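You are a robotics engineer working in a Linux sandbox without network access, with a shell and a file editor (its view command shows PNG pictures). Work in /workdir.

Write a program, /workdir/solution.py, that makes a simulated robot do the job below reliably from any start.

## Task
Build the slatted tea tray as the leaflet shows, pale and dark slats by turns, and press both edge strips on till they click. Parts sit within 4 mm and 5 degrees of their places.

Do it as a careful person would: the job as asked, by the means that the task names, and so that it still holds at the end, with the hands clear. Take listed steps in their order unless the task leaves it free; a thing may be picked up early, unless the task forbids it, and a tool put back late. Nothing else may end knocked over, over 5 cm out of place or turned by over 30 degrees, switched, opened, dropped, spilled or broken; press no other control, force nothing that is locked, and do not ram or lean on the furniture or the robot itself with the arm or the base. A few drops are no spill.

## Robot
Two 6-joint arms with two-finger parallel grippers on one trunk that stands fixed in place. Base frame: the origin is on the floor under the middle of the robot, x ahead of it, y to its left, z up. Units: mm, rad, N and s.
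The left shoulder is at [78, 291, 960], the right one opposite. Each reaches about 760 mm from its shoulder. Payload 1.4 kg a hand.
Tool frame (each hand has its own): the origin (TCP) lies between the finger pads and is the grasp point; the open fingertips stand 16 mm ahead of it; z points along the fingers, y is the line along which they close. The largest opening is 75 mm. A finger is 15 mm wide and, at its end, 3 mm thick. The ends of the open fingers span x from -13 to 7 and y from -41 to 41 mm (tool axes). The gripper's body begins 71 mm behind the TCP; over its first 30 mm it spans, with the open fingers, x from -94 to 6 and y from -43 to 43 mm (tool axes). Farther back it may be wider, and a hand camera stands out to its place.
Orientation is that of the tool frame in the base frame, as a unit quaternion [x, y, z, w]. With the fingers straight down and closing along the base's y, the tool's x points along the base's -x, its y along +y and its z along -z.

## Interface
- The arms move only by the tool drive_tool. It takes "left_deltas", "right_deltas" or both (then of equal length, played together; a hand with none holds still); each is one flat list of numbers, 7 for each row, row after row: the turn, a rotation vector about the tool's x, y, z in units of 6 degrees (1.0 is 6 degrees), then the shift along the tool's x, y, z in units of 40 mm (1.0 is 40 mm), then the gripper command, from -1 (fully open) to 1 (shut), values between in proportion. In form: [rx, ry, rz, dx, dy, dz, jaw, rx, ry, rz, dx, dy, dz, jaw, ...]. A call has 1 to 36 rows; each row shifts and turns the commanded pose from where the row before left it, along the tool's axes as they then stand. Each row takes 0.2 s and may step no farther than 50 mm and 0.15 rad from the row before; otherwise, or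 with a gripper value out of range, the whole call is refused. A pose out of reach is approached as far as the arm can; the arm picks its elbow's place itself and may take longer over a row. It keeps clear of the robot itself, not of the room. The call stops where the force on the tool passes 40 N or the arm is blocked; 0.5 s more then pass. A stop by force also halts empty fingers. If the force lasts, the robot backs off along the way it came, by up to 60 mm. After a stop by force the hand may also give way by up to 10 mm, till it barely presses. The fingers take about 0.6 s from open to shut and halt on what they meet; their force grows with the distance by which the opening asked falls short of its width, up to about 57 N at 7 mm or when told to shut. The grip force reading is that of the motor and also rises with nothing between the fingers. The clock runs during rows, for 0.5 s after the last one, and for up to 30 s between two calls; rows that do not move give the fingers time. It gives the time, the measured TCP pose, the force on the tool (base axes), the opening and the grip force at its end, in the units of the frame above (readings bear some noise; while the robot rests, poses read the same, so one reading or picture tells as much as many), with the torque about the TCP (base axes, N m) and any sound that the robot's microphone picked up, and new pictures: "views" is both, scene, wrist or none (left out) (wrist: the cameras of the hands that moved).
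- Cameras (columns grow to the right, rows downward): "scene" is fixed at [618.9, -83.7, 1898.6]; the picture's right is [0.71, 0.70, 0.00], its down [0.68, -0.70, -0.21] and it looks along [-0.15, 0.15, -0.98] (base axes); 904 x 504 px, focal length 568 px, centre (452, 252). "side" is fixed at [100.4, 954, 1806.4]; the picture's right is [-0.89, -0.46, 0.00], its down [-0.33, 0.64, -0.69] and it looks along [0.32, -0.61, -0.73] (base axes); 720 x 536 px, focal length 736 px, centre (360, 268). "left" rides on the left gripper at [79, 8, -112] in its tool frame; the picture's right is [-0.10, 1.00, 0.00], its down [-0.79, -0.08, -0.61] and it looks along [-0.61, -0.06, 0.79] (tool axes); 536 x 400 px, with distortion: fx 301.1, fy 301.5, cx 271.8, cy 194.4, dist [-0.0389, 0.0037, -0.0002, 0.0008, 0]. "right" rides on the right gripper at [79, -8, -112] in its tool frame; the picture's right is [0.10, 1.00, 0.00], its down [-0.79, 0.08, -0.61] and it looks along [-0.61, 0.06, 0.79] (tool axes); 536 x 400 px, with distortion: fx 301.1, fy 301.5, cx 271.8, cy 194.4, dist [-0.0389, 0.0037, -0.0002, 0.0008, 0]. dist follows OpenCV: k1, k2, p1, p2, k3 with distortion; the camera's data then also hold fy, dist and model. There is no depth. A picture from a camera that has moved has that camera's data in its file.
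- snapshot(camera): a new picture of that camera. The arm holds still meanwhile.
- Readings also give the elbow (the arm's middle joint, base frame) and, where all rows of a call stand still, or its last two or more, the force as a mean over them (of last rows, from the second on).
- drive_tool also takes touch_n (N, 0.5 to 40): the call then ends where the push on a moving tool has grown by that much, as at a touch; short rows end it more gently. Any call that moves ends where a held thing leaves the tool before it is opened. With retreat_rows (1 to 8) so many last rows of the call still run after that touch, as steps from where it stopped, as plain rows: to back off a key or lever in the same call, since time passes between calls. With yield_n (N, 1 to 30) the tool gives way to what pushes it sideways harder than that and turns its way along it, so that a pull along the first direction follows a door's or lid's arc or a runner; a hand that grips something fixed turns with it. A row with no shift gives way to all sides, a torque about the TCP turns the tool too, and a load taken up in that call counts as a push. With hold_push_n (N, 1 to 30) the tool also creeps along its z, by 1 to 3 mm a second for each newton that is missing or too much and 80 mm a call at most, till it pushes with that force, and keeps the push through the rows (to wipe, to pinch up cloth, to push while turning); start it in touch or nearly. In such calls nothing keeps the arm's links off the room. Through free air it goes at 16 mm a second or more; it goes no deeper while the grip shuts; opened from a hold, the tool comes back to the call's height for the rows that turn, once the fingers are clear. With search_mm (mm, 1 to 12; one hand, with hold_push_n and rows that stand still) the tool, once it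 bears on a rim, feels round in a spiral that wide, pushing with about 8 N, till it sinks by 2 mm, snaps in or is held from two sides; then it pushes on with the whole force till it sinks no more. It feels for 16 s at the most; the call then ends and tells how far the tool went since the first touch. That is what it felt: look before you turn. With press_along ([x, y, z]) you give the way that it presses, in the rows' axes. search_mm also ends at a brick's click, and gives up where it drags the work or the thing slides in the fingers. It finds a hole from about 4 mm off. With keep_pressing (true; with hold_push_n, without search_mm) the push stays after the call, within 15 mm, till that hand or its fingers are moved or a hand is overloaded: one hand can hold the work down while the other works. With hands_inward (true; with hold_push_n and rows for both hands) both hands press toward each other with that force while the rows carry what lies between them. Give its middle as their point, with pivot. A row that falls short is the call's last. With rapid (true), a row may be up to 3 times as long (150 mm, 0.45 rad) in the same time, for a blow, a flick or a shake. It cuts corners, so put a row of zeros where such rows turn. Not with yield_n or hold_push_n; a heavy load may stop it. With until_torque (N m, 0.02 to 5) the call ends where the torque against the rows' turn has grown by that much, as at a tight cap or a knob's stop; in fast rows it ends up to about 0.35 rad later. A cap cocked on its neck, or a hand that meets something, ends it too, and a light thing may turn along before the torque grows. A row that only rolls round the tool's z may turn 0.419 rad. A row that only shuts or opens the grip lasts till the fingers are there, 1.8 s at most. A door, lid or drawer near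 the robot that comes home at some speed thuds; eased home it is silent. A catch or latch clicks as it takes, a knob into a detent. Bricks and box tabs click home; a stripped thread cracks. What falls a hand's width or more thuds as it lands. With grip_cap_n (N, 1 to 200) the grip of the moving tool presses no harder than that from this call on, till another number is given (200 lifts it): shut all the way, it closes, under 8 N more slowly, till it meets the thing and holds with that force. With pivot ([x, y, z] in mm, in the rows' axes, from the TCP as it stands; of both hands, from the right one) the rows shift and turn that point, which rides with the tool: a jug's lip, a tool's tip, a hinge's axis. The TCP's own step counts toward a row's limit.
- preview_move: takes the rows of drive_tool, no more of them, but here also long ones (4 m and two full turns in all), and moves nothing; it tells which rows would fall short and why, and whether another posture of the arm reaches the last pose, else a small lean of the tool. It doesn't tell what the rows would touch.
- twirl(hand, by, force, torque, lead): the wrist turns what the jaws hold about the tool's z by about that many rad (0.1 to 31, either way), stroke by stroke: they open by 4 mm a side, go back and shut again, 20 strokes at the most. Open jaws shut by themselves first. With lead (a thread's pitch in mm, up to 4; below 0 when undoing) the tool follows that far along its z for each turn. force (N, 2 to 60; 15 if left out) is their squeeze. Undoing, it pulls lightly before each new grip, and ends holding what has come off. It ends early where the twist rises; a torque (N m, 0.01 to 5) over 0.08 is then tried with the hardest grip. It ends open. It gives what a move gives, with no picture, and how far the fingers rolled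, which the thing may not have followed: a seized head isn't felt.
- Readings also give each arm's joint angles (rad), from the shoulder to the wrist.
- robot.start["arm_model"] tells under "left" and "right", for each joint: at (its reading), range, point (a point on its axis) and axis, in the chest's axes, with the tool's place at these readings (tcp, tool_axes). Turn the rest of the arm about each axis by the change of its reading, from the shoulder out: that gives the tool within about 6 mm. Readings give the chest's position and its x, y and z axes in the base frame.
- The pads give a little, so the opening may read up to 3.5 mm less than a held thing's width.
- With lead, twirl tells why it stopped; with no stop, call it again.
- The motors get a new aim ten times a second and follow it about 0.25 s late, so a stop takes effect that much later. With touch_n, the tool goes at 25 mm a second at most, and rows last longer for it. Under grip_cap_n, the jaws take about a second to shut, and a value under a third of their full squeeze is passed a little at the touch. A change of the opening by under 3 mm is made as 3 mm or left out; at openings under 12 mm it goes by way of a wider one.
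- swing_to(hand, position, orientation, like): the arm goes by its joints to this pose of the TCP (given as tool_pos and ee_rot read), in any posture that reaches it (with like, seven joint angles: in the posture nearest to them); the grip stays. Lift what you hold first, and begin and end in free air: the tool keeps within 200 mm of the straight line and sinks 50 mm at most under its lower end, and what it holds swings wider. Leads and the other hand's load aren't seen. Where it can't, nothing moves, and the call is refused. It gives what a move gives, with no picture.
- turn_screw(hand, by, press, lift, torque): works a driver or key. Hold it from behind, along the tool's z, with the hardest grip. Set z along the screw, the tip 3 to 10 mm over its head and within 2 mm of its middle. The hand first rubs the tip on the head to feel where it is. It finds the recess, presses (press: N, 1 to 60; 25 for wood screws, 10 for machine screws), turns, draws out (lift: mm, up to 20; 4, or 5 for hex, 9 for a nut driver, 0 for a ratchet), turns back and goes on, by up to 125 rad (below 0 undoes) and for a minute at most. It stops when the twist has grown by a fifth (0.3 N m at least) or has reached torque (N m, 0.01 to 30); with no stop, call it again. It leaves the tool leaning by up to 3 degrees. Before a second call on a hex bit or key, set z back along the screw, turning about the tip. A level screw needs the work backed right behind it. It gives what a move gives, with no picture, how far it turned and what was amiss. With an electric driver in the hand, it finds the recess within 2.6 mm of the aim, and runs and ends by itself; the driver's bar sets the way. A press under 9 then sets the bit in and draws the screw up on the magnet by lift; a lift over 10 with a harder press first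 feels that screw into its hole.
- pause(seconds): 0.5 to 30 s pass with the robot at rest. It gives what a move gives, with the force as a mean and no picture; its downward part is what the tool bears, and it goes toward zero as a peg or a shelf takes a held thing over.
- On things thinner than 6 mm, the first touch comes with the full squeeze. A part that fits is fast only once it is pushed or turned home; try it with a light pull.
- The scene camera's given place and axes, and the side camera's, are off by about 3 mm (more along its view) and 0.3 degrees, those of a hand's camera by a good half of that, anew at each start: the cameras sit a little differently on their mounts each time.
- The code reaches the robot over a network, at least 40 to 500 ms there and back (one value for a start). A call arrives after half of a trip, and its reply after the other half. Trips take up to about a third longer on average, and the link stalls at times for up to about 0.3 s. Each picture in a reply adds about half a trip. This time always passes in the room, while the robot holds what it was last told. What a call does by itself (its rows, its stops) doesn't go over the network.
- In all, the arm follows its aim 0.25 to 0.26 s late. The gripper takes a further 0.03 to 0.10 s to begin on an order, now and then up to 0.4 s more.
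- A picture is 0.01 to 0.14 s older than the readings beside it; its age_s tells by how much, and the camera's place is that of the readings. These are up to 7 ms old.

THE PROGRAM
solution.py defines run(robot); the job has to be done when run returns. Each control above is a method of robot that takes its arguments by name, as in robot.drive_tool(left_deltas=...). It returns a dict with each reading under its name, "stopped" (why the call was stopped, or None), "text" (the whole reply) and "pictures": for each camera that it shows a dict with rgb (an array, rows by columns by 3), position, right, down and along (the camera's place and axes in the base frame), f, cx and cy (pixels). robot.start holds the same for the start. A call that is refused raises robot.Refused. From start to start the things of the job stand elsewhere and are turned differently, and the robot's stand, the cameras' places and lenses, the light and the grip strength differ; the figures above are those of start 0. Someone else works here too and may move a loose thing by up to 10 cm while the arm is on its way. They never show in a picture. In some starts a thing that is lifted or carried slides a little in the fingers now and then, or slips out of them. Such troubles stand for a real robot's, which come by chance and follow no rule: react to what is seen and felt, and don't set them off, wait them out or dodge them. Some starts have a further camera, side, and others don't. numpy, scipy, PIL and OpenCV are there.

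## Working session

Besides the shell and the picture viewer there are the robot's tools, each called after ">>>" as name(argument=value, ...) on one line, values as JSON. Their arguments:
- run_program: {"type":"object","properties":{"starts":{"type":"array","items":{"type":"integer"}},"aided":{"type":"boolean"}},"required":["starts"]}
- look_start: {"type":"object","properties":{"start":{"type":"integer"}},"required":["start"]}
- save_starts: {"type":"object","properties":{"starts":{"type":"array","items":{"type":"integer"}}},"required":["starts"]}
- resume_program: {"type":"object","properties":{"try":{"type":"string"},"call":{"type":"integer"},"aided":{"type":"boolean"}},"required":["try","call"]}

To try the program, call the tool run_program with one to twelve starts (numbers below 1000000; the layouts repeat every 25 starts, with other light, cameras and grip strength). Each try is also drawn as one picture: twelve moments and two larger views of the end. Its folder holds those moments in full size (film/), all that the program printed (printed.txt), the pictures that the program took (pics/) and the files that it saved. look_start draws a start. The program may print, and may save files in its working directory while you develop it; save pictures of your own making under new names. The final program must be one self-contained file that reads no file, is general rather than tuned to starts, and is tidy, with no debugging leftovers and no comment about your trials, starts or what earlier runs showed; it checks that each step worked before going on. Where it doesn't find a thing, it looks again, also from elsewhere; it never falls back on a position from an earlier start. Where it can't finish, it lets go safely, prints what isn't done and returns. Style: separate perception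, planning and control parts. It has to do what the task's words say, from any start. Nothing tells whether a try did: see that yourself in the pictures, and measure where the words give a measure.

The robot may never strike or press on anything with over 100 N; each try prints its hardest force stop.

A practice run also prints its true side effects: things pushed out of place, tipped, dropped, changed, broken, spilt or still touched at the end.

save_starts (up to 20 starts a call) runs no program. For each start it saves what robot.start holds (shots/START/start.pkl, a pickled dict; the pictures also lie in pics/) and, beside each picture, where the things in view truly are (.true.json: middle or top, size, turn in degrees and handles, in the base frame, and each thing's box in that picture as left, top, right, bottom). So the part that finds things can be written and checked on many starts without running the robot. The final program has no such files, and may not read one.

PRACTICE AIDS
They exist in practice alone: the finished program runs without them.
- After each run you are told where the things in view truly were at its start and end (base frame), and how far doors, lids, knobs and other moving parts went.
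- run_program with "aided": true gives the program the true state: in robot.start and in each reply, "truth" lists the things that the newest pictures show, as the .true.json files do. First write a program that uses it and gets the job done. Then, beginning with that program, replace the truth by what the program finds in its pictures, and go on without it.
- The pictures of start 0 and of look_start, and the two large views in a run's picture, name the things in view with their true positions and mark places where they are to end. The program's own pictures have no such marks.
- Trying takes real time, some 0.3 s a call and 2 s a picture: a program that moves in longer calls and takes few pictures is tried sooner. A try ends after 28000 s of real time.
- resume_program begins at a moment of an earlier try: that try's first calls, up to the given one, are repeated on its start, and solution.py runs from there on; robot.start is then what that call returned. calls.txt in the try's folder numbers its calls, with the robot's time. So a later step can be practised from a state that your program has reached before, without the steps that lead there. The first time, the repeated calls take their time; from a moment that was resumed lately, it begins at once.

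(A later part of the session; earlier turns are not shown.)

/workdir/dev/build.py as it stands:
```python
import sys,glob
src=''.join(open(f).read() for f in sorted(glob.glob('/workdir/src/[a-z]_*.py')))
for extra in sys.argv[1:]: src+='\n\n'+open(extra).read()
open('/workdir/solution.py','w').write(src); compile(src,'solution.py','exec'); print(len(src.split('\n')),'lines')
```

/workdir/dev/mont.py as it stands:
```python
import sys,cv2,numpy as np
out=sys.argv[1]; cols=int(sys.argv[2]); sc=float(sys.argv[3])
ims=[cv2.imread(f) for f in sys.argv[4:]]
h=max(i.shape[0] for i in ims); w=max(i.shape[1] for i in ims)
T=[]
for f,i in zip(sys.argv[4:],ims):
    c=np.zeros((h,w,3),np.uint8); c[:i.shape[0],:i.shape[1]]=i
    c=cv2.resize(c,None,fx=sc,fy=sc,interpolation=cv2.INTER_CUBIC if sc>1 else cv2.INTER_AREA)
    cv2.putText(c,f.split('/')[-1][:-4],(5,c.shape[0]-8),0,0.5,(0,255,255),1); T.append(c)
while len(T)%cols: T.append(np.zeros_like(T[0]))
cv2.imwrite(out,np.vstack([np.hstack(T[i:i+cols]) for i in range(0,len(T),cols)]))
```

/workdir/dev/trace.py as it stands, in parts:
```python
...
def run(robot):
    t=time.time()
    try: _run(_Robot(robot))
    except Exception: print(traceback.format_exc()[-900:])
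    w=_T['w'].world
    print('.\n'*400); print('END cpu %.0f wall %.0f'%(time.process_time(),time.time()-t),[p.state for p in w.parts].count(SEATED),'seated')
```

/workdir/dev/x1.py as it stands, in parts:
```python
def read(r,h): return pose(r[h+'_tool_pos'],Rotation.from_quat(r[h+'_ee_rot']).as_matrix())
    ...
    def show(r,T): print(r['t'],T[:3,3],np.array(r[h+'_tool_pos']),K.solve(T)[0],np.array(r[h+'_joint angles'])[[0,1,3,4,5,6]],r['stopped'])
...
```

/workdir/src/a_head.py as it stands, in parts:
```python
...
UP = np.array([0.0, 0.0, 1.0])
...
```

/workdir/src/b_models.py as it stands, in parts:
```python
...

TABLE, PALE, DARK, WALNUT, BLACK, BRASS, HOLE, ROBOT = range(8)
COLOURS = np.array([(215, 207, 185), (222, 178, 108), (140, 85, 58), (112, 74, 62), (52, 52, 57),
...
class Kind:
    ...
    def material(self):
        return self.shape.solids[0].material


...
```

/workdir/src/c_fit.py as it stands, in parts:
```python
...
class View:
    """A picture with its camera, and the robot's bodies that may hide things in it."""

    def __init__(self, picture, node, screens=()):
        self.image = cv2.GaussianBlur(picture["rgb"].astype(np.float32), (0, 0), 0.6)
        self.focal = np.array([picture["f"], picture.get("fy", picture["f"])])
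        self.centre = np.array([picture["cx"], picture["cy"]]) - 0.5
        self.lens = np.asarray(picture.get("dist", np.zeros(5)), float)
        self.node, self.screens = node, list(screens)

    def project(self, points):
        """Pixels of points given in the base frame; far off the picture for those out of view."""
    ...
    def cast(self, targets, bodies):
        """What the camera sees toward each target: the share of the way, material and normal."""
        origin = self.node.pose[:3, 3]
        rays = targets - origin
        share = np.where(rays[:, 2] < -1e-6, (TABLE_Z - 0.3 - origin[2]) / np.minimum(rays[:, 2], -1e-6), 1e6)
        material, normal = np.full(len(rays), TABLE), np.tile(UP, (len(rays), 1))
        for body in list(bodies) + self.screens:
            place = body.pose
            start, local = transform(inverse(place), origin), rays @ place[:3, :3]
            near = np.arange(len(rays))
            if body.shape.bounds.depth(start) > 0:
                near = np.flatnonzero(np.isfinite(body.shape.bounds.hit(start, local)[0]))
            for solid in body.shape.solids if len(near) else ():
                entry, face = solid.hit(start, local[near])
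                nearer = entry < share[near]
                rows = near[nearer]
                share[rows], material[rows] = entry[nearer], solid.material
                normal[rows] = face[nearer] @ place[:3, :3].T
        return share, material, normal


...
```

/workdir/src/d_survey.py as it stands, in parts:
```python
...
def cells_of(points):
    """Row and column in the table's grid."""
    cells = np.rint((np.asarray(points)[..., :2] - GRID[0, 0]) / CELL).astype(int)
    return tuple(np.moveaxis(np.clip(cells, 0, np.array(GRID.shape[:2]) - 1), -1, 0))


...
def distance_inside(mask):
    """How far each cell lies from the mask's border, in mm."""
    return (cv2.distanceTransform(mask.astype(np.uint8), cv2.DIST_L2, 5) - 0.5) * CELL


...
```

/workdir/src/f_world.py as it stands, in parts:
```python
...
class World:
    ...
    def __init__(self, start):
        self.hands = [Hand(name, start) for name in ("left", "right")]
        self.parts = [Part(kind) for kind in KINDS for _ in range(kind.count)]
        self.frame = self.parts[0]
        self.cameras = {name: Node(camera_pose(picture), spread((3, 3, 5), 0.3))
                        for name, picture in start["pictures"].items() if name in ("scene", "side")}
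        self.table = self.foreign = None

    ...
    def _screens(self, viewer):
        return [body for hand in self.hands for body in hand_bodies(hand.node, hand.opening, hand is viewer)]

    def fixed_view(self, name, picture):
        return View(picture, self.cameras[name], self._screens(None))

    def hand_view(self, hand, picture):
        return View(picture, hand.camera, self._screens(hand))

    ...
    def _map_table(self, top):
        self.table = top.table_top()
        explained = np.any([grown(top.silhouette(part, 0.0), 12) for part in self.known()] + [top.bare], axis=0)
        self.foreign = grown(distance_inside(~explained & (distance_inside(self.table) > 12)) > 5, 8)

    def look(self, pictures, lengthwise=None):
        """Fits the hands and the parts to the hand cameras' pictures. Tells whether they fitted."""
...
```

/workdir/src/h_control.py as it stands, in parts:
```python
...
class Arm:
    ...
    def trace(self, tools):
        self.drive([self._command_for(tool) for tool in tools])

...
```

```bash
cd /workdir && cat src/i_job.py
```

```text
# ======================================================================================
# Control: the hands' skills
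# ======================================================================================

class Worker:
    """Carries out plans, looking before and after each step."""

    def __init__(self, robot):
        self.robot, self.world = robot, World(robot.start)
        self.arms = {hand: Arm(robot, hand) for hand in self.world.hands}

    def other(self, hand):
        return next(each for each in self.world.hands if each is not hand)

    def look(self, *hands, lengthwise=None):
        return self.world.look({hand: self.arms[hand].picture() for hand in hands}, lengthwise)

    def look_for(self, part, *hands):
        """Looks, and makes sure that the part is where it is thought to be."""
        if not (self.look(*hands, lengthwise=None if part.kind is FRAME else part) and self.world.sees(part)):
            raise Mishap(f"the {part.kind.name} is not where it was")

    def go(self, hand, tool):
        if np.linalg.norm((hand.pose - tool)[:3, 3]) > 25:
            self.arms[hand].travel(tool)

    def park(self, hand):
        self.go(hand, park_pose(hand))

    def approach(self, hand, tool):
        """Goes over a pose, after the other hand has made way."""
        other = self.other(hand)
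        if hand.side * (tool[1, 3] - other.pose[1, 3]) < 200 and np.linalg.norm((tool - other.pose)[:2, 3]) < 330:
            self.park(other)
        self.arms[hand].travel(tool)

    def survey(self):
        """Finds all that lies loose: with the fixed cameras, and what these miss with the hands' own."""
        world = self.world
        for hand in world.hands:
            self.park(hand)
        for part in world.those(LOOSE):
            part.state = LOST
        for name in world.cameras:
            if world.those(LOST):
                world.survey(world.fixed_view(name, self.robot.snapshot(camera=name)["pictures"][name]))
        if world.those(LOST):
            self.look_round()

    def look_round(self):
        """Each hand looks over its half of the table, which also calibrates it."""
        world = self.world
        for hand in world.hands:
            self.arms[hand].set_opening(75)
            for tool in lookout_poses(world, hand):
                self.arms[hand].travel(tool)
                picture = self.arms[hand].picture()
                if world.look({hand: picture}) and world.those(LOST):
                    world.survey(world.hand_view(hand, picture))
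            self.park(hand)

    def take(self, part, stance):
        hand, kind = stance.grasp.hand, part.kind
        arm = self.arms[hand]
        part.node.local = stance.where

        def tool(rise=0.0):
            return shifted(part.pose @ stance.grasp.tool, rise * UP)

        arm.set_opening(stance.opening)
        self.approach(hand, tool())
        self.look_for(part, hand)
        arm.slide(tool(kind.size[2] + 8), rests=1)
        self.look_for(part, hand)
        arm.settle(tool(kind.size[2] + 8), 1.5, 1.0 * DEG)
        arm.slide(tool(), pace=8)
        arm.settle(tool(), 2.0, 1.2 * DEG, tries=3, upright=0.7)
        if hand.pose[2, 3] > tool()[2, 3] + 4:
            raise Mishap(f"the fingers did not get down round the {kind.name}")
        arm.open_to(0)
        if abs(hand.opening - kind.grip_width) > 4:
            raise Mishap(f"the fingers did not close on the {kind.name}")
        held = inverse(hand.pose) @ part.pose
        across = np.array([0, np.sign(held[1, 1]), 0])
        along = unit(held[:3, 0] * (1, 0, 1))
        held = pose(held[:3, 3] * (1, 0, 1), np.c_[along, across, np.cross(along, across)])
        part.put(HELD, hand.pose @ held, spread((2.0, 1.2, 1.5), (1.2, 1.5, 0.7)), hand.node)
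        hand.load = part

    def tool_for(self, hand, where):
        """The tool's pose that has its load at a pose."""
        return where @ inverse(hand.load.node.local)

    def let_go(self, hand, opening):
        part, hand.load = hand.load, None
        self.arms[hand].open_to(opening)
        return part

    def lay_down(self, hand, where):
        """Sets the load on the table, or on what lies there, and lets go."""
        arm, part = self.arms[hand], hand.load
        self.approach(hand, self.tool_for(hand, where))
        self.look(hand, lengthwise=part)
        arm.slide(self.tool_for(hand, shifted(where, 8 * UP)))
        arm.settle(self.tool_for(hand, shifted(where, 8 * UP)), 1.5, 0.7 * DEG)
        arm.slide(self.tool_for(hand, shifted(where, -2.5 * UP)), pace=5)
        rest = flat_pose(*part.pose[:2, 3], where[2, 3], yaw_of(part.pose))
        self.let_go(hand, part.kind.grip_width + 10).put(LOOSE, rest, lying(3, 2))
        arm.rise()
        self.look_for(part, hand)

    def carry_out(self, transfer):
        hand = transfer.take.grasp.hand
        self.take(transfer.part, transfer.take)
        if transfer.place is None:
            self.lay_down(hand, transfer.leave.where)
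        else:
            self.seat(hand, transfer)

    def seat(self, hand, transfer):
        """Lines the load up over its place in the frame, works it in, and lets go."""
        world, arm, part = self.world, self.arms[hand], hand.load
        kind, watcher = part.kind, self.other(hand)
        local = kind.places[transfer.place]
        if transfer.leave.where[:3, 0] @ (world.frame.pose @ local)[:3, 0] < 0:
            local = local @ HALF_TURN
        entry = kind.entry_z - local[2, 3]
        arm.travel(self.tool_for(hand, world.frame.pose @ local))
        self.arms[watcher].set_opening(75)
        self.go(watcher, watch_pose(watcher, world.frame.pose[:3, 3]))
        self._look_at_load(hand)
        for _ in range(5):
            self._line_up(hand, local, entry + 4)
            if self._work_in(hand, local, entry):
                self._look_at_load(hand)
                if self._is_in(part, local):
                    break
        else:
            raise Mishap(f"the {kind.name} does not go in")
        arm.relax()
        rest = world.frame.pose @ shifted(local, self._rest_height(kind) * UP)
        self.let_go(hand, transfer.leave.opening).put(SEATED, rest, spread((1.5, 1.0, 2.0), (1.5, 1.0, 0.7)), world.frame.node)
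        part.place = transfer.place
        arm.rise()
        self.look_for(part, hand, watcher)

    def _look_at_load(self, hand):
        part = hand.load
        if not (self.look(hand, self.other(hand), lengthwise=part) and self.world.sees(self.world.frame)):
            raise Mishap("the frame is not where it was")
        if not self.world.sees(part):
            raise Mishap(f"the {part.kind.name} has shifted in the fingers")

    def offsets(self, part, local):
        """How far the part's two ends lie from where they belong: along, across and up."""
        ends = np.outer(SIDES, (part.kind.size[0] / 2, 0, 0))
        return transform(inverse(self.world.frame.pose @ local) @ part.pose, ends) - ends

    def _over(self, hand, local, height, aside=(0, 0, 0)):
        """The tool's pose that has its load so high over a place, and aside along, across and in yaw."""
        return self.tool_for(hand, self.world.frame.pose @ local @ flat_pose(*aside[:2], height, aside[2]))

    def _line_up(self, hand, local, height):
        arm, part = self.arms[hand], hand.load
        play = np.array(part.kind.play)
        arm.slide(self._over(hand, local, height), pace=8)
        for _ in range(3):
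            arm.settle(self._over(hand, local, height), 0.6 * play.min(), play[1] / part.kind.size[0], upright=2.5)
            self._look_at_load(hand)
            if (np.abs(self.offsets(part, local)[:, :2]) < np.maximum(0.7 * play, 0.9)).all():
                break

    @staticmethod
    def _rest_height(kind):
        return 5.0 if kind is STRIP else 0.0

    def _is_in(self, part, local):
        offsets = self.offsets(part, local)
        return (np.abs(offsets[:, :2]) < 3.2).all() and offsets[:, 2].max() < self._rest_height(part.kind) + 3

    def _work_in(self, hand, local, entry):
        """Lowers the load with a light push, and wiggles it where it catches."""
        arm, part = self.arms[hand], hand.load
        floor, stalls = self._rest_height(part.kind), 0
        heights = self.offsets(part, local)[:, 2]
        while stalls < 3:
            inside = heights.max() < entry - 14
            aim = max(floor - 3, heights.max() - (30 if inside else 8))
            arm.slide(self._over(hand, local, aim), pace=5)
            before, heights = heights, self.offsets(part, local)[:, 2]
            if heights.max() < floor + 2:
                return True
            if heights.max() > before.max() - 2.5:
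                stalls += 1
                self._wiggle(hand, local, heights.mean() - 3 - stalls, 2.0 + 1.5 * stalls)
                heights = self.offsets(part, local)[:, 2]
        return heights.max() < floor + 2

    def _wiggle(self, hand, local, height, size):
        phases = np.linspace(0, 2 * np.pi, 31)[1:]
        turn = size / hand.load.kind.size[0] * 2
        self.arms[hand].trace([self._over(hand, local, height, (0.6 * size * np.sin(2 * phase), size * np.sin(3 * phase),
                                                                turn * np.sin(phase))) for phase in phases])

    def pull_frame(self, goal):
        """Grips a long wall of the frame and slides it over the table to the goal."""
        world, frame = self.world, self.world.frame
        plan = plan_pull(world, goal)
        if plan is None:
            raise Mishap("no hand reaches the frame")
        hand, grip = plan
        arm = self.arms[hand]
        arm.set_opening(40)
        self.approach(hand, frame.pose @ grip)
        self.look_for(frame, hand)
        arm.slide(frame.pose @ grip, pace=10)
        arm.settle(frame.pose @ grip, 2.5, 1.5 * DEG, tries=2)
        arm.open_to(0)
        if abs(hand.opening - (91 - INNER_Y)) > 4:
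            raise Mishap("the fingers did not close on the frame's wall")
        held = inverse(hand.pose) @ frame.pose
        arm.slide(goal @ grip, pace=6)
        arm.settle(goal @ grip, 3.0, 1.5 * DEG, upright=4, gain=0.9)
        arm.relax()
        reached = hand.pose @ held
        frame.put(LOOSE, flat_pose(*reached[:2, 3], TABLE_Z, yaw_of(reached)), lying(5, 3))
        arm.open_to(36)
        arm.rise()
        self.look_for(frame, hand)

    def hook(self, part):
        """Draws a part nearer with the shut fingertips."""
        push = plan_hook(self.world, part)
        if push is None:
            raise Mishap(f"a {part.kind.name} is out of reach")
        hand = push.hand
        arm = self.arms[hand]
        arm.set_opening(0)
        self.approach(hand, push.tool)
        for rise in (35, 18):
            self.look_for(part, hand)
            push = plan_hook(self.world, part) or push
            arm.slide(shifted(push.tool, rise * UP), pace=8, rests=2)
        arm.settle(shifted(push.tool, 18 * UP), 2.0, 1.5 * DEG)
        arm.slide(shifted(push.tool, -2 * UP), pace=5, rests=1)
        arm.slide(shifted(push.tool, push.shift - 2 * UP), pace=7)
        arm.slide(shifted(hand.pose, -6 * unit(push.shift) + 25 * UP))
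        self.survey()

    def press_strip(self, part):
        """Presses the strip beside each peg till it clicks home."""
        for end in SIDES:
            spot = np.array([end * (PEG_X - 14), 0, STRIP.size[2]])
            push = plan_press(self.world, transform(part.pose, spot))
            if push is None:
                raise Mishap("no hand reaches the edge strip")
            arm = self.arms[push.hand]
            arm.set_opening(0)
            self.approach(push.hand, push.tool)
            self.look_for(part, push.hand)
            tool = fingertips_at(transform(part.pose, spot), push.tool[:3, :3])
            arm.slide(shifted(tool, 8 * UP))
            arm.settle(shifted(tool, 8 * UP), 2.0, 1.5 * DEG)
            for depth in range(12, 70, 7):
                arm.slide(shifted(tool, -depth * UP), pace=4)
                if "click" in arm.heard or arm.force[2] > 31:
                    break
            arm.slide(shifted(tool, 10 * UP), pace=10)
            part.sigma = spread((1, 1, 4), (1.5, 2, 0.5))
            arm.rise()
            self.look_for(part, push.hand)


# ======================================================================================
# The job
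# ======================================================================================

class Job:
    def __init__(self, robot):
        self.worker = Worker(robot)
        self.world = self.worker.world

    def open_places(self, kind):
        filled = [part.place for part in self.world.those(SEATED, kind)]
        return [place for place in range(kind.count) if place not in filled]

    def make_room(self):
        """Stacks the strips at the table's edge and draws the frame up, so that the hands reach all of it."""
        world, worker = self.world, self.worker
        lower, upper = sorted(world.those(LOOSE, STRIP), key=lambda part: part.pose[0, 3])
        worker.carry_out(plan_move(world, lower, front_spot(world, [lower, upper])))
        worker.carry_out(plan_move(world, upper, shifted(lower.pose, STRIP.size[2] * UP)))
        worker.pull_frame(frame_spot(world))

    def advance(self, kind):
        """One step toward having a further part of this kind in the frame."""
        world, places = self.world, self.open_places(kind)
        parts = sorted(uncovered(world, world.those(LOOSE, kind)), key=lambda part: part.pose[0, 3])
        if not parts:
            raise Mishap(f"a {kind.name} is not to be seen")
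        transfer = plan_direct(world, kind, places) or plan_relay(world, parts[0], places)
        if transfer is None:
            self.worker.hook(parts[0])
            return
        self.worker.carry_out(transfer)
        if kind is STRIP and transfer.place is not None:
            self.worker.press_strip(transfer.part)

    def do(self):
        self.worker.survey()
        self.worker.look_round()
        self.make_room()
        for kind in LEAFLET_ORDER:
            for _ in range(12):
                if self.open_places(kind):
                    self.advance(kind)
        for hand in self.world.hands:
            self.worker.park(hand)


def run(robot):
    Job(robot).do()
```

```bash
cd /workdir && cat runs/009_start8/printed.txt | grep -v '^\.$' | cut -c1-220 | head -100; ls runs/009_start8
```

```text
   0.0 #0  survey
   9.0 #2   . l [177.1 520.  989.4] e [-0.3 -0.7 -0.6] [-0.2  0.2 -0.1] F [0.3 0.3 0.9] o75.0 
  12.8 #3   . r [ 178.6 -521.2  990.9] e [ 1.2 -0.5  0.9] [0.1 0.  0.5] F [ 0.2  1.2 -1. ] o75.0 
  12.8 #4   SURVEY frame(567.4 31.2 740.0|78.3) drip pan(553.2 408.4 740.0|-1.8) edge strip(414.3 44.0 740.0|89.9) edge strip(364.1 43.2 740.0|-90.1) bearer(488.4 232.7 740.0|-1.7) bearer(468.8 299.8 740.0|-5.9) pale sla
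  12.8 #4  look_round
  24.4 #5   . l [388.  162.7 940.3] e [-2.   1.5  0.3] [0.  0.  0.3] F [-1.8  1.8 -1.1] o75.0 
  24.4 #7   LOOK 1 ok l[-7.8  4.6  1.3][-1.5 -0.3  5.7] fr72 dr84* ed98 ed53* be76* be93 pa58* pa100 pa83 da100
  30.9 #8   . l [422.1 261.1 891.5] e [ 2.2 -0.1  1.4] [ 0.2 -0.8 -0.1] F [ 0.2 -1.2 -0.1] o75.0 
  30.9 #10   LOOK 2 ok l[-4.6 -2.7  2.3][-0.2 -0.5  0.2] fr78 ed97 ed87 be74 pa73* pa83 pa79 pa95 da100
  37.2 #11   . l [498.7 300.2 940.3] e [-1.2 -0.7  0.1] [ 0.2  0.1 -0.2] F [-2.2 -0.3 -1.4] o75.0 
  37.2 #12   LOOK 3 ok l[1.5 2.9 0. ][-0.  -0.4  0.2] fr77 dr100* be76 be58
  43.4 #13   . l [178.1 519.5 989.6] e [ 0.5 -1.1 -0.7] [-0.1  0.2 -0.2] F [-0.6 -5.7 -2.5] o75.0 
  50.9 #14   . r [ 389.7 -100.9  940.5] e [-0.3 -1.6  0.5] [ 0.1  0.  -0.2] F [-0.7  0.6  0.9] o75.0 
  50.9 #15   LOOK 4 ok r[-2.5 -5.3  1.8][ 1.3  1.5 -1.3] fr87 dr95 ed86 ed44* be98 be94 pa85 pa82 pa93* da100* da100 da99
  57.2 #16   . r [ 420.3 -200.7  889.9] e [ 0.4 -1.3 -0.1] [-0.1  0.  -0.2] F [1.3 1.8 0.5] o75.0 
  57.2 #17   LOOK 5 ok r[-2.1  1.8  1.8][-0.3 -0.3 -0.3] fr83 ed97 ed83 be93 be95 pa59* pa90 pa27* pa65 da98 da98
  63.0 #18   . r [ 499.3 -238.6  940.3] e [-0.7  0.7  0.2] [ 0.  -0.1  0.4] F [-0.8  0.6  0.9] o75.0 
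  63.0 #19   LOOK 6 ok r[-0.9  1.8 -2.2][-0.3 -0.4 -0.2] fr95 da98 da100 da100
  69.9 #20   . r [ 177.8 -521.3  988.6] e [ 0.7 -0.7 -0.7] [-0.   0.2  0. ] F [ 1.9 -1.1  0.8] o75.0 
  69.9 #20  carry_out edge strip(363.4 43.5 740.0|-89.9) left off0 p10 open48 ->(316.0 32.3 740.0|-90.0) plNone c0.0/0.0
  78.1 #21   . l [362.7  46.3 845. ] e [-0.7  0.6  1.9] [ 0.1 -0.1  0.5] F [-2.   2.3  1.1] o48.0 
  78.1 #23   LOOK 7 ok l[1.2 0.9 2.2][ 0.2 -0.1  0.1] fr65 ed67 ed75 pa96 pa100 da98 da100 da100
  81.5 #24   . l [366.   45.1 784.7] e [ 2.3 -0.6  3.5] [-0.2 -0.3  0.3] F [ 0.4 -0.2  0. ] o48.0 
  81.5 #26   LOOK 8 ok l[ 0.3  0.3 -0.3][ 0.1 -0.1  0.1] fr68 ed59 ed74 pa96 pa100 da97
  83.7 #27   . l [364.8  46.2 781.2] e [ 2.3 -1.3  3. ] [-0.4 -0.5  0.5] F [ 0.5 -0.3  1.1] o48.0 
  85.3 #28   . l [363.9  47.  761.2] e [ 1.4 -0.5  3.1] [-0.1 -0.2  0.3] F [-0.1  0.3  0.2] o48.0 
  86.9 #29   . l [364.8  46.7 761.1] e [ 2.3 -0.8  3. ] [-0.2 -0.5  0.3] F [-0.6  0.9  1.3] o29.0 
  90.3 #30   . l [314.1  35.5 846.1] e [-1.8  0.3 -1.2] [ 0.2  0.5 -0.2] F [ 4.  -3.4 -1.8] o29.0 
  90.3 #32   LOOK 9 ok l[ 0.2 -0.7 -0.3][-0.   0.1  0.1] grip[ 0.1 -2.3 -0.7][ 0.5 -0.1 -0. ] fr82 ed100 ed63* pa100 pa92 pa99 da99 da98
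  93.8 #33   . l [318.7  33.9 771.4] e [ 0.2 -1.3  1.5] [ 0.1 -0.3  0. ] F [-1.3 -0.5  1.4] o29.0 
  94.8 #34   . l [318.6  36.3 770. ] e [ 0.3 -0.1  1.5] [-0.  -0.1  0.1] F [ 1.  -0.9 -0.3] o29.0 
  96.5 #35   . l [318.2  36.5 761.8] e [-0.1  0.1  3.8] [0.1 0.1 0.1] F [-0.6  0.3  1.6] o29.0 
  98.1 #36   . l [318.   36.3 761.9] e [-0.4 -0.1  3.9] [ 0.1 -0.1  0.1] F [-0.5  0.   1.2] o40.0 
 100.4 #37   . l [315.9  38.5 837.8] e [-1.9  1.1 -3.9] [ 0.3  0.1 -0. ] F [-0.5 -0.6 -1.3] o40.0 
 100.4 #39   LOOK 10 ok l[-0.2 -0.4 -0.2][ 0.  -0.   0.2] fr80 ed100 ed72 pa81 pa94 pa98 da100 da100
 100.4 #39  carry_out edge strip(413.8 44.5 740.0|89.9) left off0 p10 open48 ->(315.0 32.1 752.1|-90.2) plNone c0.0/0.1
 104.4 #40   . l [413.5  45.6 844.1] e [-0.1 -0.6  1.1] [-0.  -0.3  0. ] F [-2.8  0.2 -1.5] o48.0 
 104.4 #42   LOOK 11 ok l[-1.1 -0.6  0.9][-0.1 -0.   0. ] fr79 ed76 ed60 pa98 pa75 pa97 da100 da100
 108.0 #43   . l [414.2  45.8 784.8] e [ 0.2 -0.5  3.5] [-0.2 -0.6 -0. ] F [ 0.5 -0.4  0.3] o48.0 
 108.0 #45   LOOK 12 ok l[0.  0.2 0.3][ 0.1 -0.1 -0. ] fr66 ed73 ed64 pa85
 110.2 #46   . l [413.1  48.7 779.2] e [-1.   0.8  1.4] [ 0.3 -0.1  0.3] F [-3.5  1.   0.3] o48.0 
 111.3 #47   . l [414.   47.3 779.4] e [-1.   0.8  0.1] [0.2 0.1 0. ] F [-1.3  1.5 -0.6] o48.0 
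 112.9 #48   . l [416.1  46.2 763. ] e [ 1.  -0.2  3.6] [-0.1 -0.4  0. ] F [-0.8 -1.1  2.2] o48.0 
 114.0 #49   . l [414.2  47.2 760.6] e [ 0.5 -0.1  2.9] [-0.4 -0.5  0. ] F [ 0.2 -0.8  1. ] o48.0 
 115.6 #50   . l [413.6  47.5 759.1] e [-0.3 -0.   1.4] [-0.2 -0.3 -0.1] F [-1.3  1.2  1. ] o29.3 
 119.4 #51   . l [316.2  37.5 842.3] e [ 0.6  2.1 -3. ] [ 0.2  0.7 -0. ] F [ 2.3 -1.2 -1.8] o29.3 
 119.4 #53   LOOK 13 ok l[ 0.2  0.5 -0. ][-0.   0.1  0. ] grip[ 0.2 -1.2  3.4][-0.1  1.8 -0.7] fr80 ed54* pa100 pa88 pa100 da100 da99 da98
 122.8 #54   . l [315.7  34.  779.6] e [ 0.7 -0.6  0.4] [-0.1  0.3  0.2] F [-1.7  1.8  0.2] o29.3 
 124.5 #55   . l [315.3  34.3 771.3] e [ 0.2 -0.5  2.6] [-0.1  0.1  0.3] F [-0.2  0.3  2. ] o29.3 
 126.1 #56   . l [315.3  34.1 770.8] e [ 0.3 -0.6  2.1] [-0.3  0.1  0.3] F [-0.2  0.5  0.5] o40.2 
 128.1 #57   . l [313.8  35.9 838.4] e [-1.3  1.7 -4.6] [ 0.5  0.4 -0. ] F [ 0.5  0.8 -2.4] o40.2 
 128.1 #59   LOOK 14 ok l[-0.1  0.5  0.2][-0. -0.  0.] fr80 ed51 pa100 pa90 pa100 da100 da98
 128.1 #59   MISHAP the edge strip is not where it was
     ~~~~^^^^^^^^^^^^^^^
  File "solution.py", line 1836, in run
    Job(robot).do()
    ~~~~~~~~~~~~~^^
  File "solution.py", line 1826, in do
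    self.make_room()
    ~~~~~~~~~~~~~~^^
  File "solution.py", line 1806, in make_room
    worker.carry_out(plan_move(world, upper, shifted(lower.pose, STRIP.size[2] * UP)))
    ~~~~~~~~~~~~~~~~^^^^^^^^^^^^^^^^^^^^^^^^^^^^^^^^^^^^^^^^^^^^^^^^^^^^^^^^^^^^^^^^^^
  File "solution.py", line 1857, in g
    try: r=f(self,*a,**k)
           ~^^^^^^^^^^^^^
  File "solution.py", line 1630, in carry_out
    self.lay_down(hand, transfer.leave.where)
    ~~~~~~~~~~~~~^^^^^^^^^^^^^^^^^^^^^^^^^^^^
  File "solution.py", line 1624, in lay_down
    self.look_for(part, hand)
    ~~~~~~~~~~~~~^^^^^^^^^^^^
  File "solution.py", line 1535, in look_for
    raise Mishap(f"the {part.kind.name} is not where it was")
<run_path>.Mishap: the edge strip is not where it was


END cpu 12 wall 94 0 seated
calls.txt
film
film.png
look001.jpg
look002.jpg
look003.jpg
look004.jpg
look005.jpg
look006.jpg
look007.jpg
look008.jpg
look009.jpg
look010.jpg
look011.jpg
look012.jpg
look013.jpg
look014.jpg
pics
printed.txt
solution.py
```

View /workdir/runs/009_start8/look014.jpg

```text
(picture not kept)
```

View /workdir/start0/pics/000_scene.png

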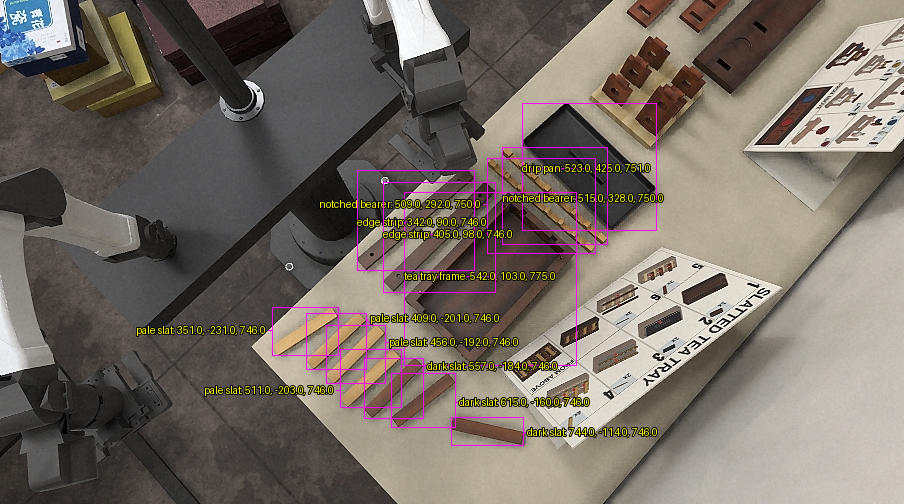

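```bash
cd /workdir && python3 - <<'E'
import re
def sub(f,a,b,n=1):
    s=open(f).read(); assert s.count(a)>=1,(f,a); open(f,'w').write(s.replace(a,b) if n==0 else s.replace(a,b,n))
sub('src/b_models.py','TABLE, PALE, DARK, WALNUT, BLACK, BRASS, HOLE, ROBOT = range(8)','TABLE, PALE, DARK, WALNUT, BLACK, BRASS, HOLE, OTHER = range(8)')
sub('src/b_models.py','ROBOT','OTHER',0)
sub('src/c_fit.py','ROBOT','OTHER',0)
sub('src/c_fit.py','''    """A picture with its camera, and the robot's bodies that may hide things in it."""

    def __init__(self, picture, node, screens=()):''','''    """A picture with its camera, the robot's bodies that may hide things, and where the table is bare."""

    def __init__(self, picture, node, screens=(), ground=None):''')
sub('src/c_fit.py','self.node, self.screens = node, list(screens)','self.node, self.screens, self.ground = node, list(screens), ground')
sub('src/c_fit.py','''        material, normal = np.full(len(rays), TABLE), np.tile(UP, (len(rays), 1))
''','''        material, normal = np.full(len(rays), TABLE), np.tile(UP, (len(rays), 1))
        if self.ground is not None:
            material[~self.ground[cells_of(origin + rays * share[:, None])]] = OTHER
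''')
sub('src/f_world.py','self.table = self.foreign = None','self.table = self.foreign = self.ground = None')
sub('src/f_world.py','View(picture, self.cameras[name], self._screens(None))','View(picture, self.cameras[name], self._screens(None), self.ground)')
sub('src/f_world.py','View(picture, hand.camera, self._screens(hand))','View(picture, hand.camera, self._screens(hand), self.ground)')
sub('src/f_world.py','''> 12)) > 5, 8)
''','''> 12)) > 5, 8)
        self.ground = (distance_inside(self.table) > 6) & ~self.foreign
''')
sub('dev/trace.py',"print('.\\n'*400); ","print(' '*1500); ")
E
python3 dev/build.py dev/trace.py; cat > dev/show.sh <<'E'
#!/bin/bash
# show.sh run [from [to]]
d=$(ls -d /workdir/runs/$1* | head -1)
grep -v '^ *$' $d/printed.txt | sed -E 's/ +/ /g; s/\[ /[/g; s/ \]/]/g; s/\. /.0 /g; s/^ *([0-9.]+) (#[0-9]+) \.0/\2/' | sed -n "${2:-1},${3:-9999}p" | cut -c1-${W:-210}
E
chmod +x dev/show.sh
```

```text
1925 lines
```

>>> run_program(starts=[8])

```text
start 8: the program ran to its end; ended at 102 s after 38 calls; force stops 0; side effects: none; picture: runs/010_start8/film.png
truly, at the start (base frame, mm): tea tray frame middle [564.0, 32.0, 775.0], turned -102.0 degrees; drip pan middle [549.0, 410.0, 751.0], turned -2.0 degrees; notched bearer middle [465.0, 301.0, 750.0], turned -6.0 degrees; notched bearer middle [484.0, 233.0, 750.0], turned -2.0 degrees; pale slat middle [337.0, -197.0, 746.0], turned -91.0 degrees; dark slat middle [563.0, -244.0, 746.0], turned -89.0 degrees; pale slat middle [404.0, -196.0, 746.0], turned -95.0 degrees; dark slat middle [611.0, -239.0, 746.0], turned -88.0 degrees; pale slat middle [455.0, -242.0, 746.0], turned -92.0 degrees; dark slat middle [712.0, -255.0, 746.0], turned 13.0 degrees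; pale slat middle [502.0, -221.0, 746.0], turned -91.0 degrees; edge strip middle [360.0, 44.0, 746.0], turned -90.0 degrees; edge strip middle [411.0, 45.0, 746.0], turned -90.0 degrees
truly, at the end (base frame, mm): tea tray frame middle [564.0, 32.0, 775.0], turned -102.0 degrees; drip pan middle [549.0, 410.0, 751.0], turned -2.0 degrees; notched bearer middle [465.0, 301.0, 750.0], turned -6.0 degrees; notched bearer middle [484.0, 233.0, 750.0], turned -2.0 degrees; pale slat middle [337.0, -197.0, 746.0], turned -91.0 degrees; dark slat middle [563.0, -244.0, 746.0], turned -89.0 degrees; pale slat middle [404.0, -196.0, 746.0], turned -95.0 degrees; dark slat middle [611.0, -239.0, 746.0], turned -88.0 degrees; pale slat middle [455.0, -242.0, 746.0], turned -92.0 degrees; dark slat middle [712.0, -255.0, 746.0], turned 13.0 degrees; pale slat middle [502.0, -221.0, 746.0], turned -91.0 degrees; edge strip middle [312.0, 31.0, 746.0], turned -90.0 degrees; edge strip middle [411.0, 45.0, 746.0], turned -90.0 degrees
100 da100 da97
 100.9 #38   MISHAP the edge strip is not where it was
robot))
         ~~~~^^^^^^^^^^^^^^^
  File "solution.py", line 1839, in run
    Job(robot).do()
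    ~~~~~~~~~~~~~^^
  File "solution.py", line 1829, in do
    self.make_room()
    ~~~~~~~~~~~~~~^^
  File "solution.py", line 1808, in make_room
    worker.carry_out(plan_move(world, lower, front_spot(world, [lower, upper])))
    ~~~~~~~~~~~~~~~~^^^^^^^^^^^^^^^^^^^^^^^^^^^^^^^^^^^^^^^^^^^^^^^^^^^^^^^^^^^^
  File "solution.py", line 1860, in g
    try: r=f(self,*a,**k)
           ~^^^^^^^^^^^^^
  File "solution.py", line 1633, in carry_out
    self.lay_down(hand, transfer.leave.where)
    ~~~~~~~~~~~~~^^^^^^^^^^^^^^^^^^^^^^^^^^^^
  File "solution.py", line 1627, in lay_down
    self.look_for(part, hand)
    ~~~~~~~~~~~~~^^^^^^^^^^^^
  File "solution.py", line 1538, in look_for
    raise Mishap(f"the {part.kind.name} is not where it was")
<run_path>.Mishap: the edge strip is not where it was

                                                                                                                                                                                                                                                                                                                                                                                                                                                                                                                                                                                                                                                                                                                                                                                                                                                                                                                                                                                                                                                                                                                                                                                                                                                                                                                                                                                                                                                                                                                                                            
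END cpu 13 wall 90 0 seated
```

```bash
cd /workdir && dev/show.sh 010 | grep LOOK | tail -4; python3 dev/mont.py /tmp/m.jpg 2 0.8 runs/010_start8/look00{7,8,9}.jpg runs/010_start8/look010.jpg
```

```text
 79.5 #23 LOOK 7 ok l[0.9 1.1 2.3][0.2 -0.1 0.1] fr66 ed58 ed75 pa97 pa100 da98 da100 da100
 82.9 #26 LOOK 8 ok l[0.2 0.4 -0.4][0.1 -0.1 0.1] fr67 ed62 ed75 pa95 pa100 da97
 91.8 #32 LOOK 9 ok l[0.2 -0.5 -0.1][-0.0 0.1 0.2] grip[-0.1 -2.3 -0.2][0.4 0.3 0.2] fr79 ed100 ed100* pa100 pa100 pa95 pa99 da99 da100
 100.9 #38 LOOK 10 ok l[-0.1 -0.7 -0.2][0.0 0.0 0.2] fr80 ed100 ed45* pa72 pa100 pa100 da100 da97
```

View /tmp/m.jpg

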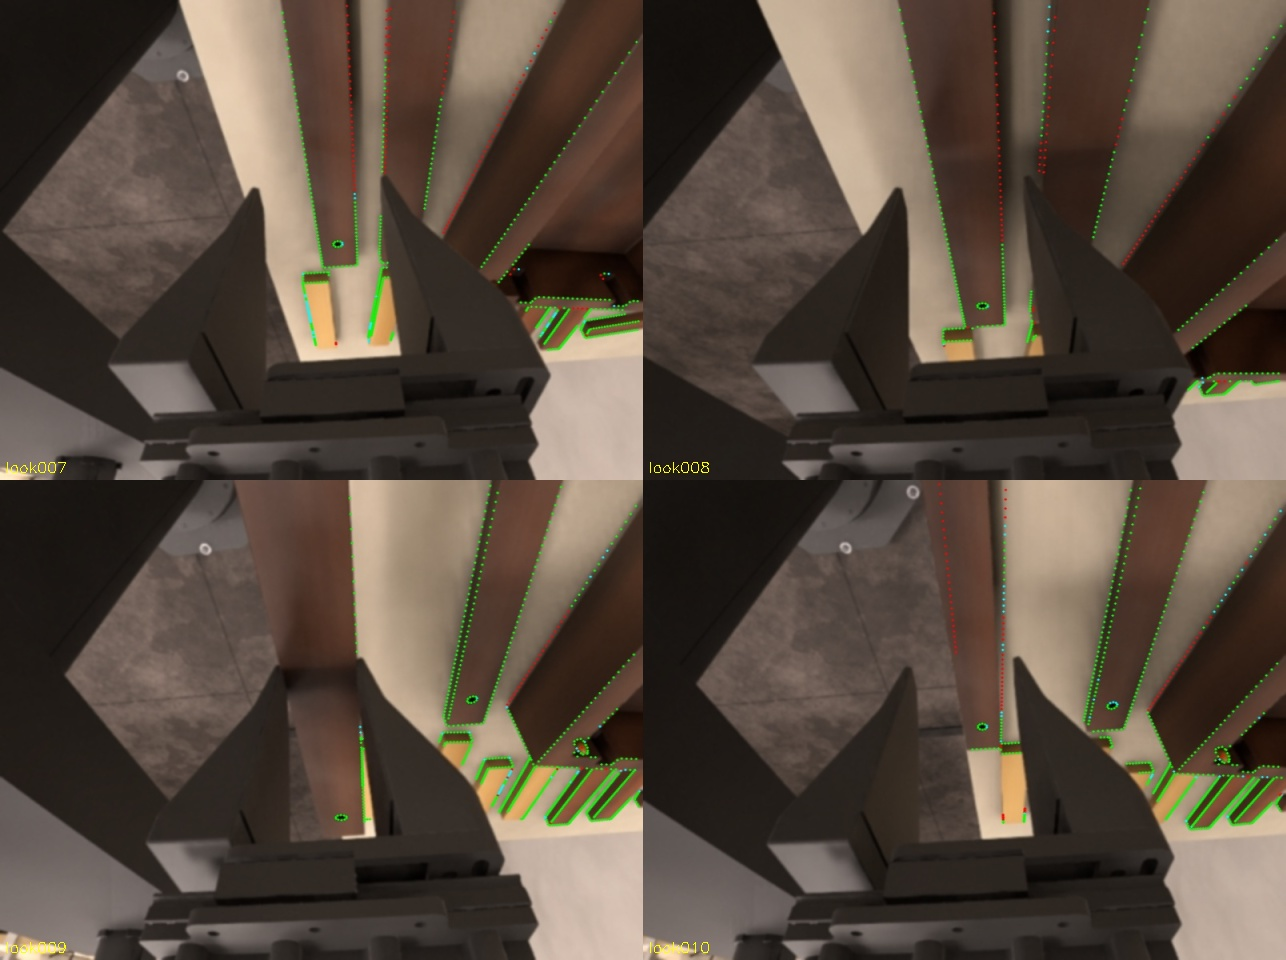

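```bash
cd /workdir && df -h . | tail -1; nproc; ls runs/010_start8/pics | tail -8; tail -3 runs/010_start8/calls.txt | cut -c1-200; python3 - <<'E'
import cv2,numpy as np,glob
f=sorted(glob.glob('runs/010_start8/pics/*left.png'))[-1]
im=cv2.imread(f)[...,::-1].astype(float)
np.set_printoptions(precision=2,suppress=True,linewidth=200)
for r in (20,120):
    row=im[r-2:r+3,284:310].mean(0)
    print(row.T.round().astype(int)); print(np.log((row[:,0]+4)/(row[:,1]+4))); print(np.log((row[:,1]+4)/(row[:,2]+4)))
print(im[20:40,260:280].std((0,1)))
E
```

```text
/dev/vda        252G  2.0G   80G   3% /
2
043_left.json
043_left.png
044_left.json
044_left.png
050_left.json
050_left.png
051_left.json
051_left.png
36 100.9 s drive_tool
37 101.2 s snapshot
38 101.6 s snapshot
[[104 104 102  90  64  50  50  53  57  65  72  79  87  95 104 123 144 155 162 169 173 177 179 182 183 185]
 [ 72  72  72  64  45  38  40  44  48  55  61  66  74  81  89 106 126 136 142 149 153 155 157 160 162 163]
 [ 57  58  58  51  34  27  30  34  37  43  49  54  60  66  73  89 107 116 121 127 131 133 135 137 138 140]]
[0.36 0.35 0.34 0.33 0.33 0.26 0.2  0.17 0.16 0.16 0.17 0.17 0.16 0.16 0.15 0.14 0.13 0.13 0.13 0.13 0.12 0.13 0.13 0.12 0.12 0.12]
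[0.22 0.21 0.2  0.21 0.26 0.29 0.25 0.23 0.23 0.22 0.2  0.2  0.19 0.19 0.19 0.18 0.16 0.15 0.16 0.15 0.15 0.15 0.15 0.15 0.15 0.15]
[[ 98  98  99  99  99  99  99  99  94  80  80  79  81  84  90  98 107 116 131 146 153 159 163 167 172 174]
 [ 64  64  64  64  64  64  64  64  64  56  63  67  70  73  77  85  92 100 114 128 135 139 144 147 151 153]
 [ 48  48  48  48  48  48  48  49  49  44  52  56  58  60  64  70  77  83  96 108 114 118 123 126 129 131]]
[0.41 0.41 0.42 0.42 0.42 0.42 0.41 0.41 0.37 0.34 0.22 0.16 0.14 0.14 0.15 0.14 0.15 0.14 0.13 0.12 0.12 0.13 0.12 0.12 0.12 0.13]
[0.25 0.26 0.26 0.26 0.26 0.27 0.28 0.26 0.24 0.23 0.19 0.17 0.17 0.18 0.17 0.17 0.17 0.17 0.17 0.17 0.16 0.16 0.15 0.15 0.15 0.15]
[5.14 3.13 2.08]
```

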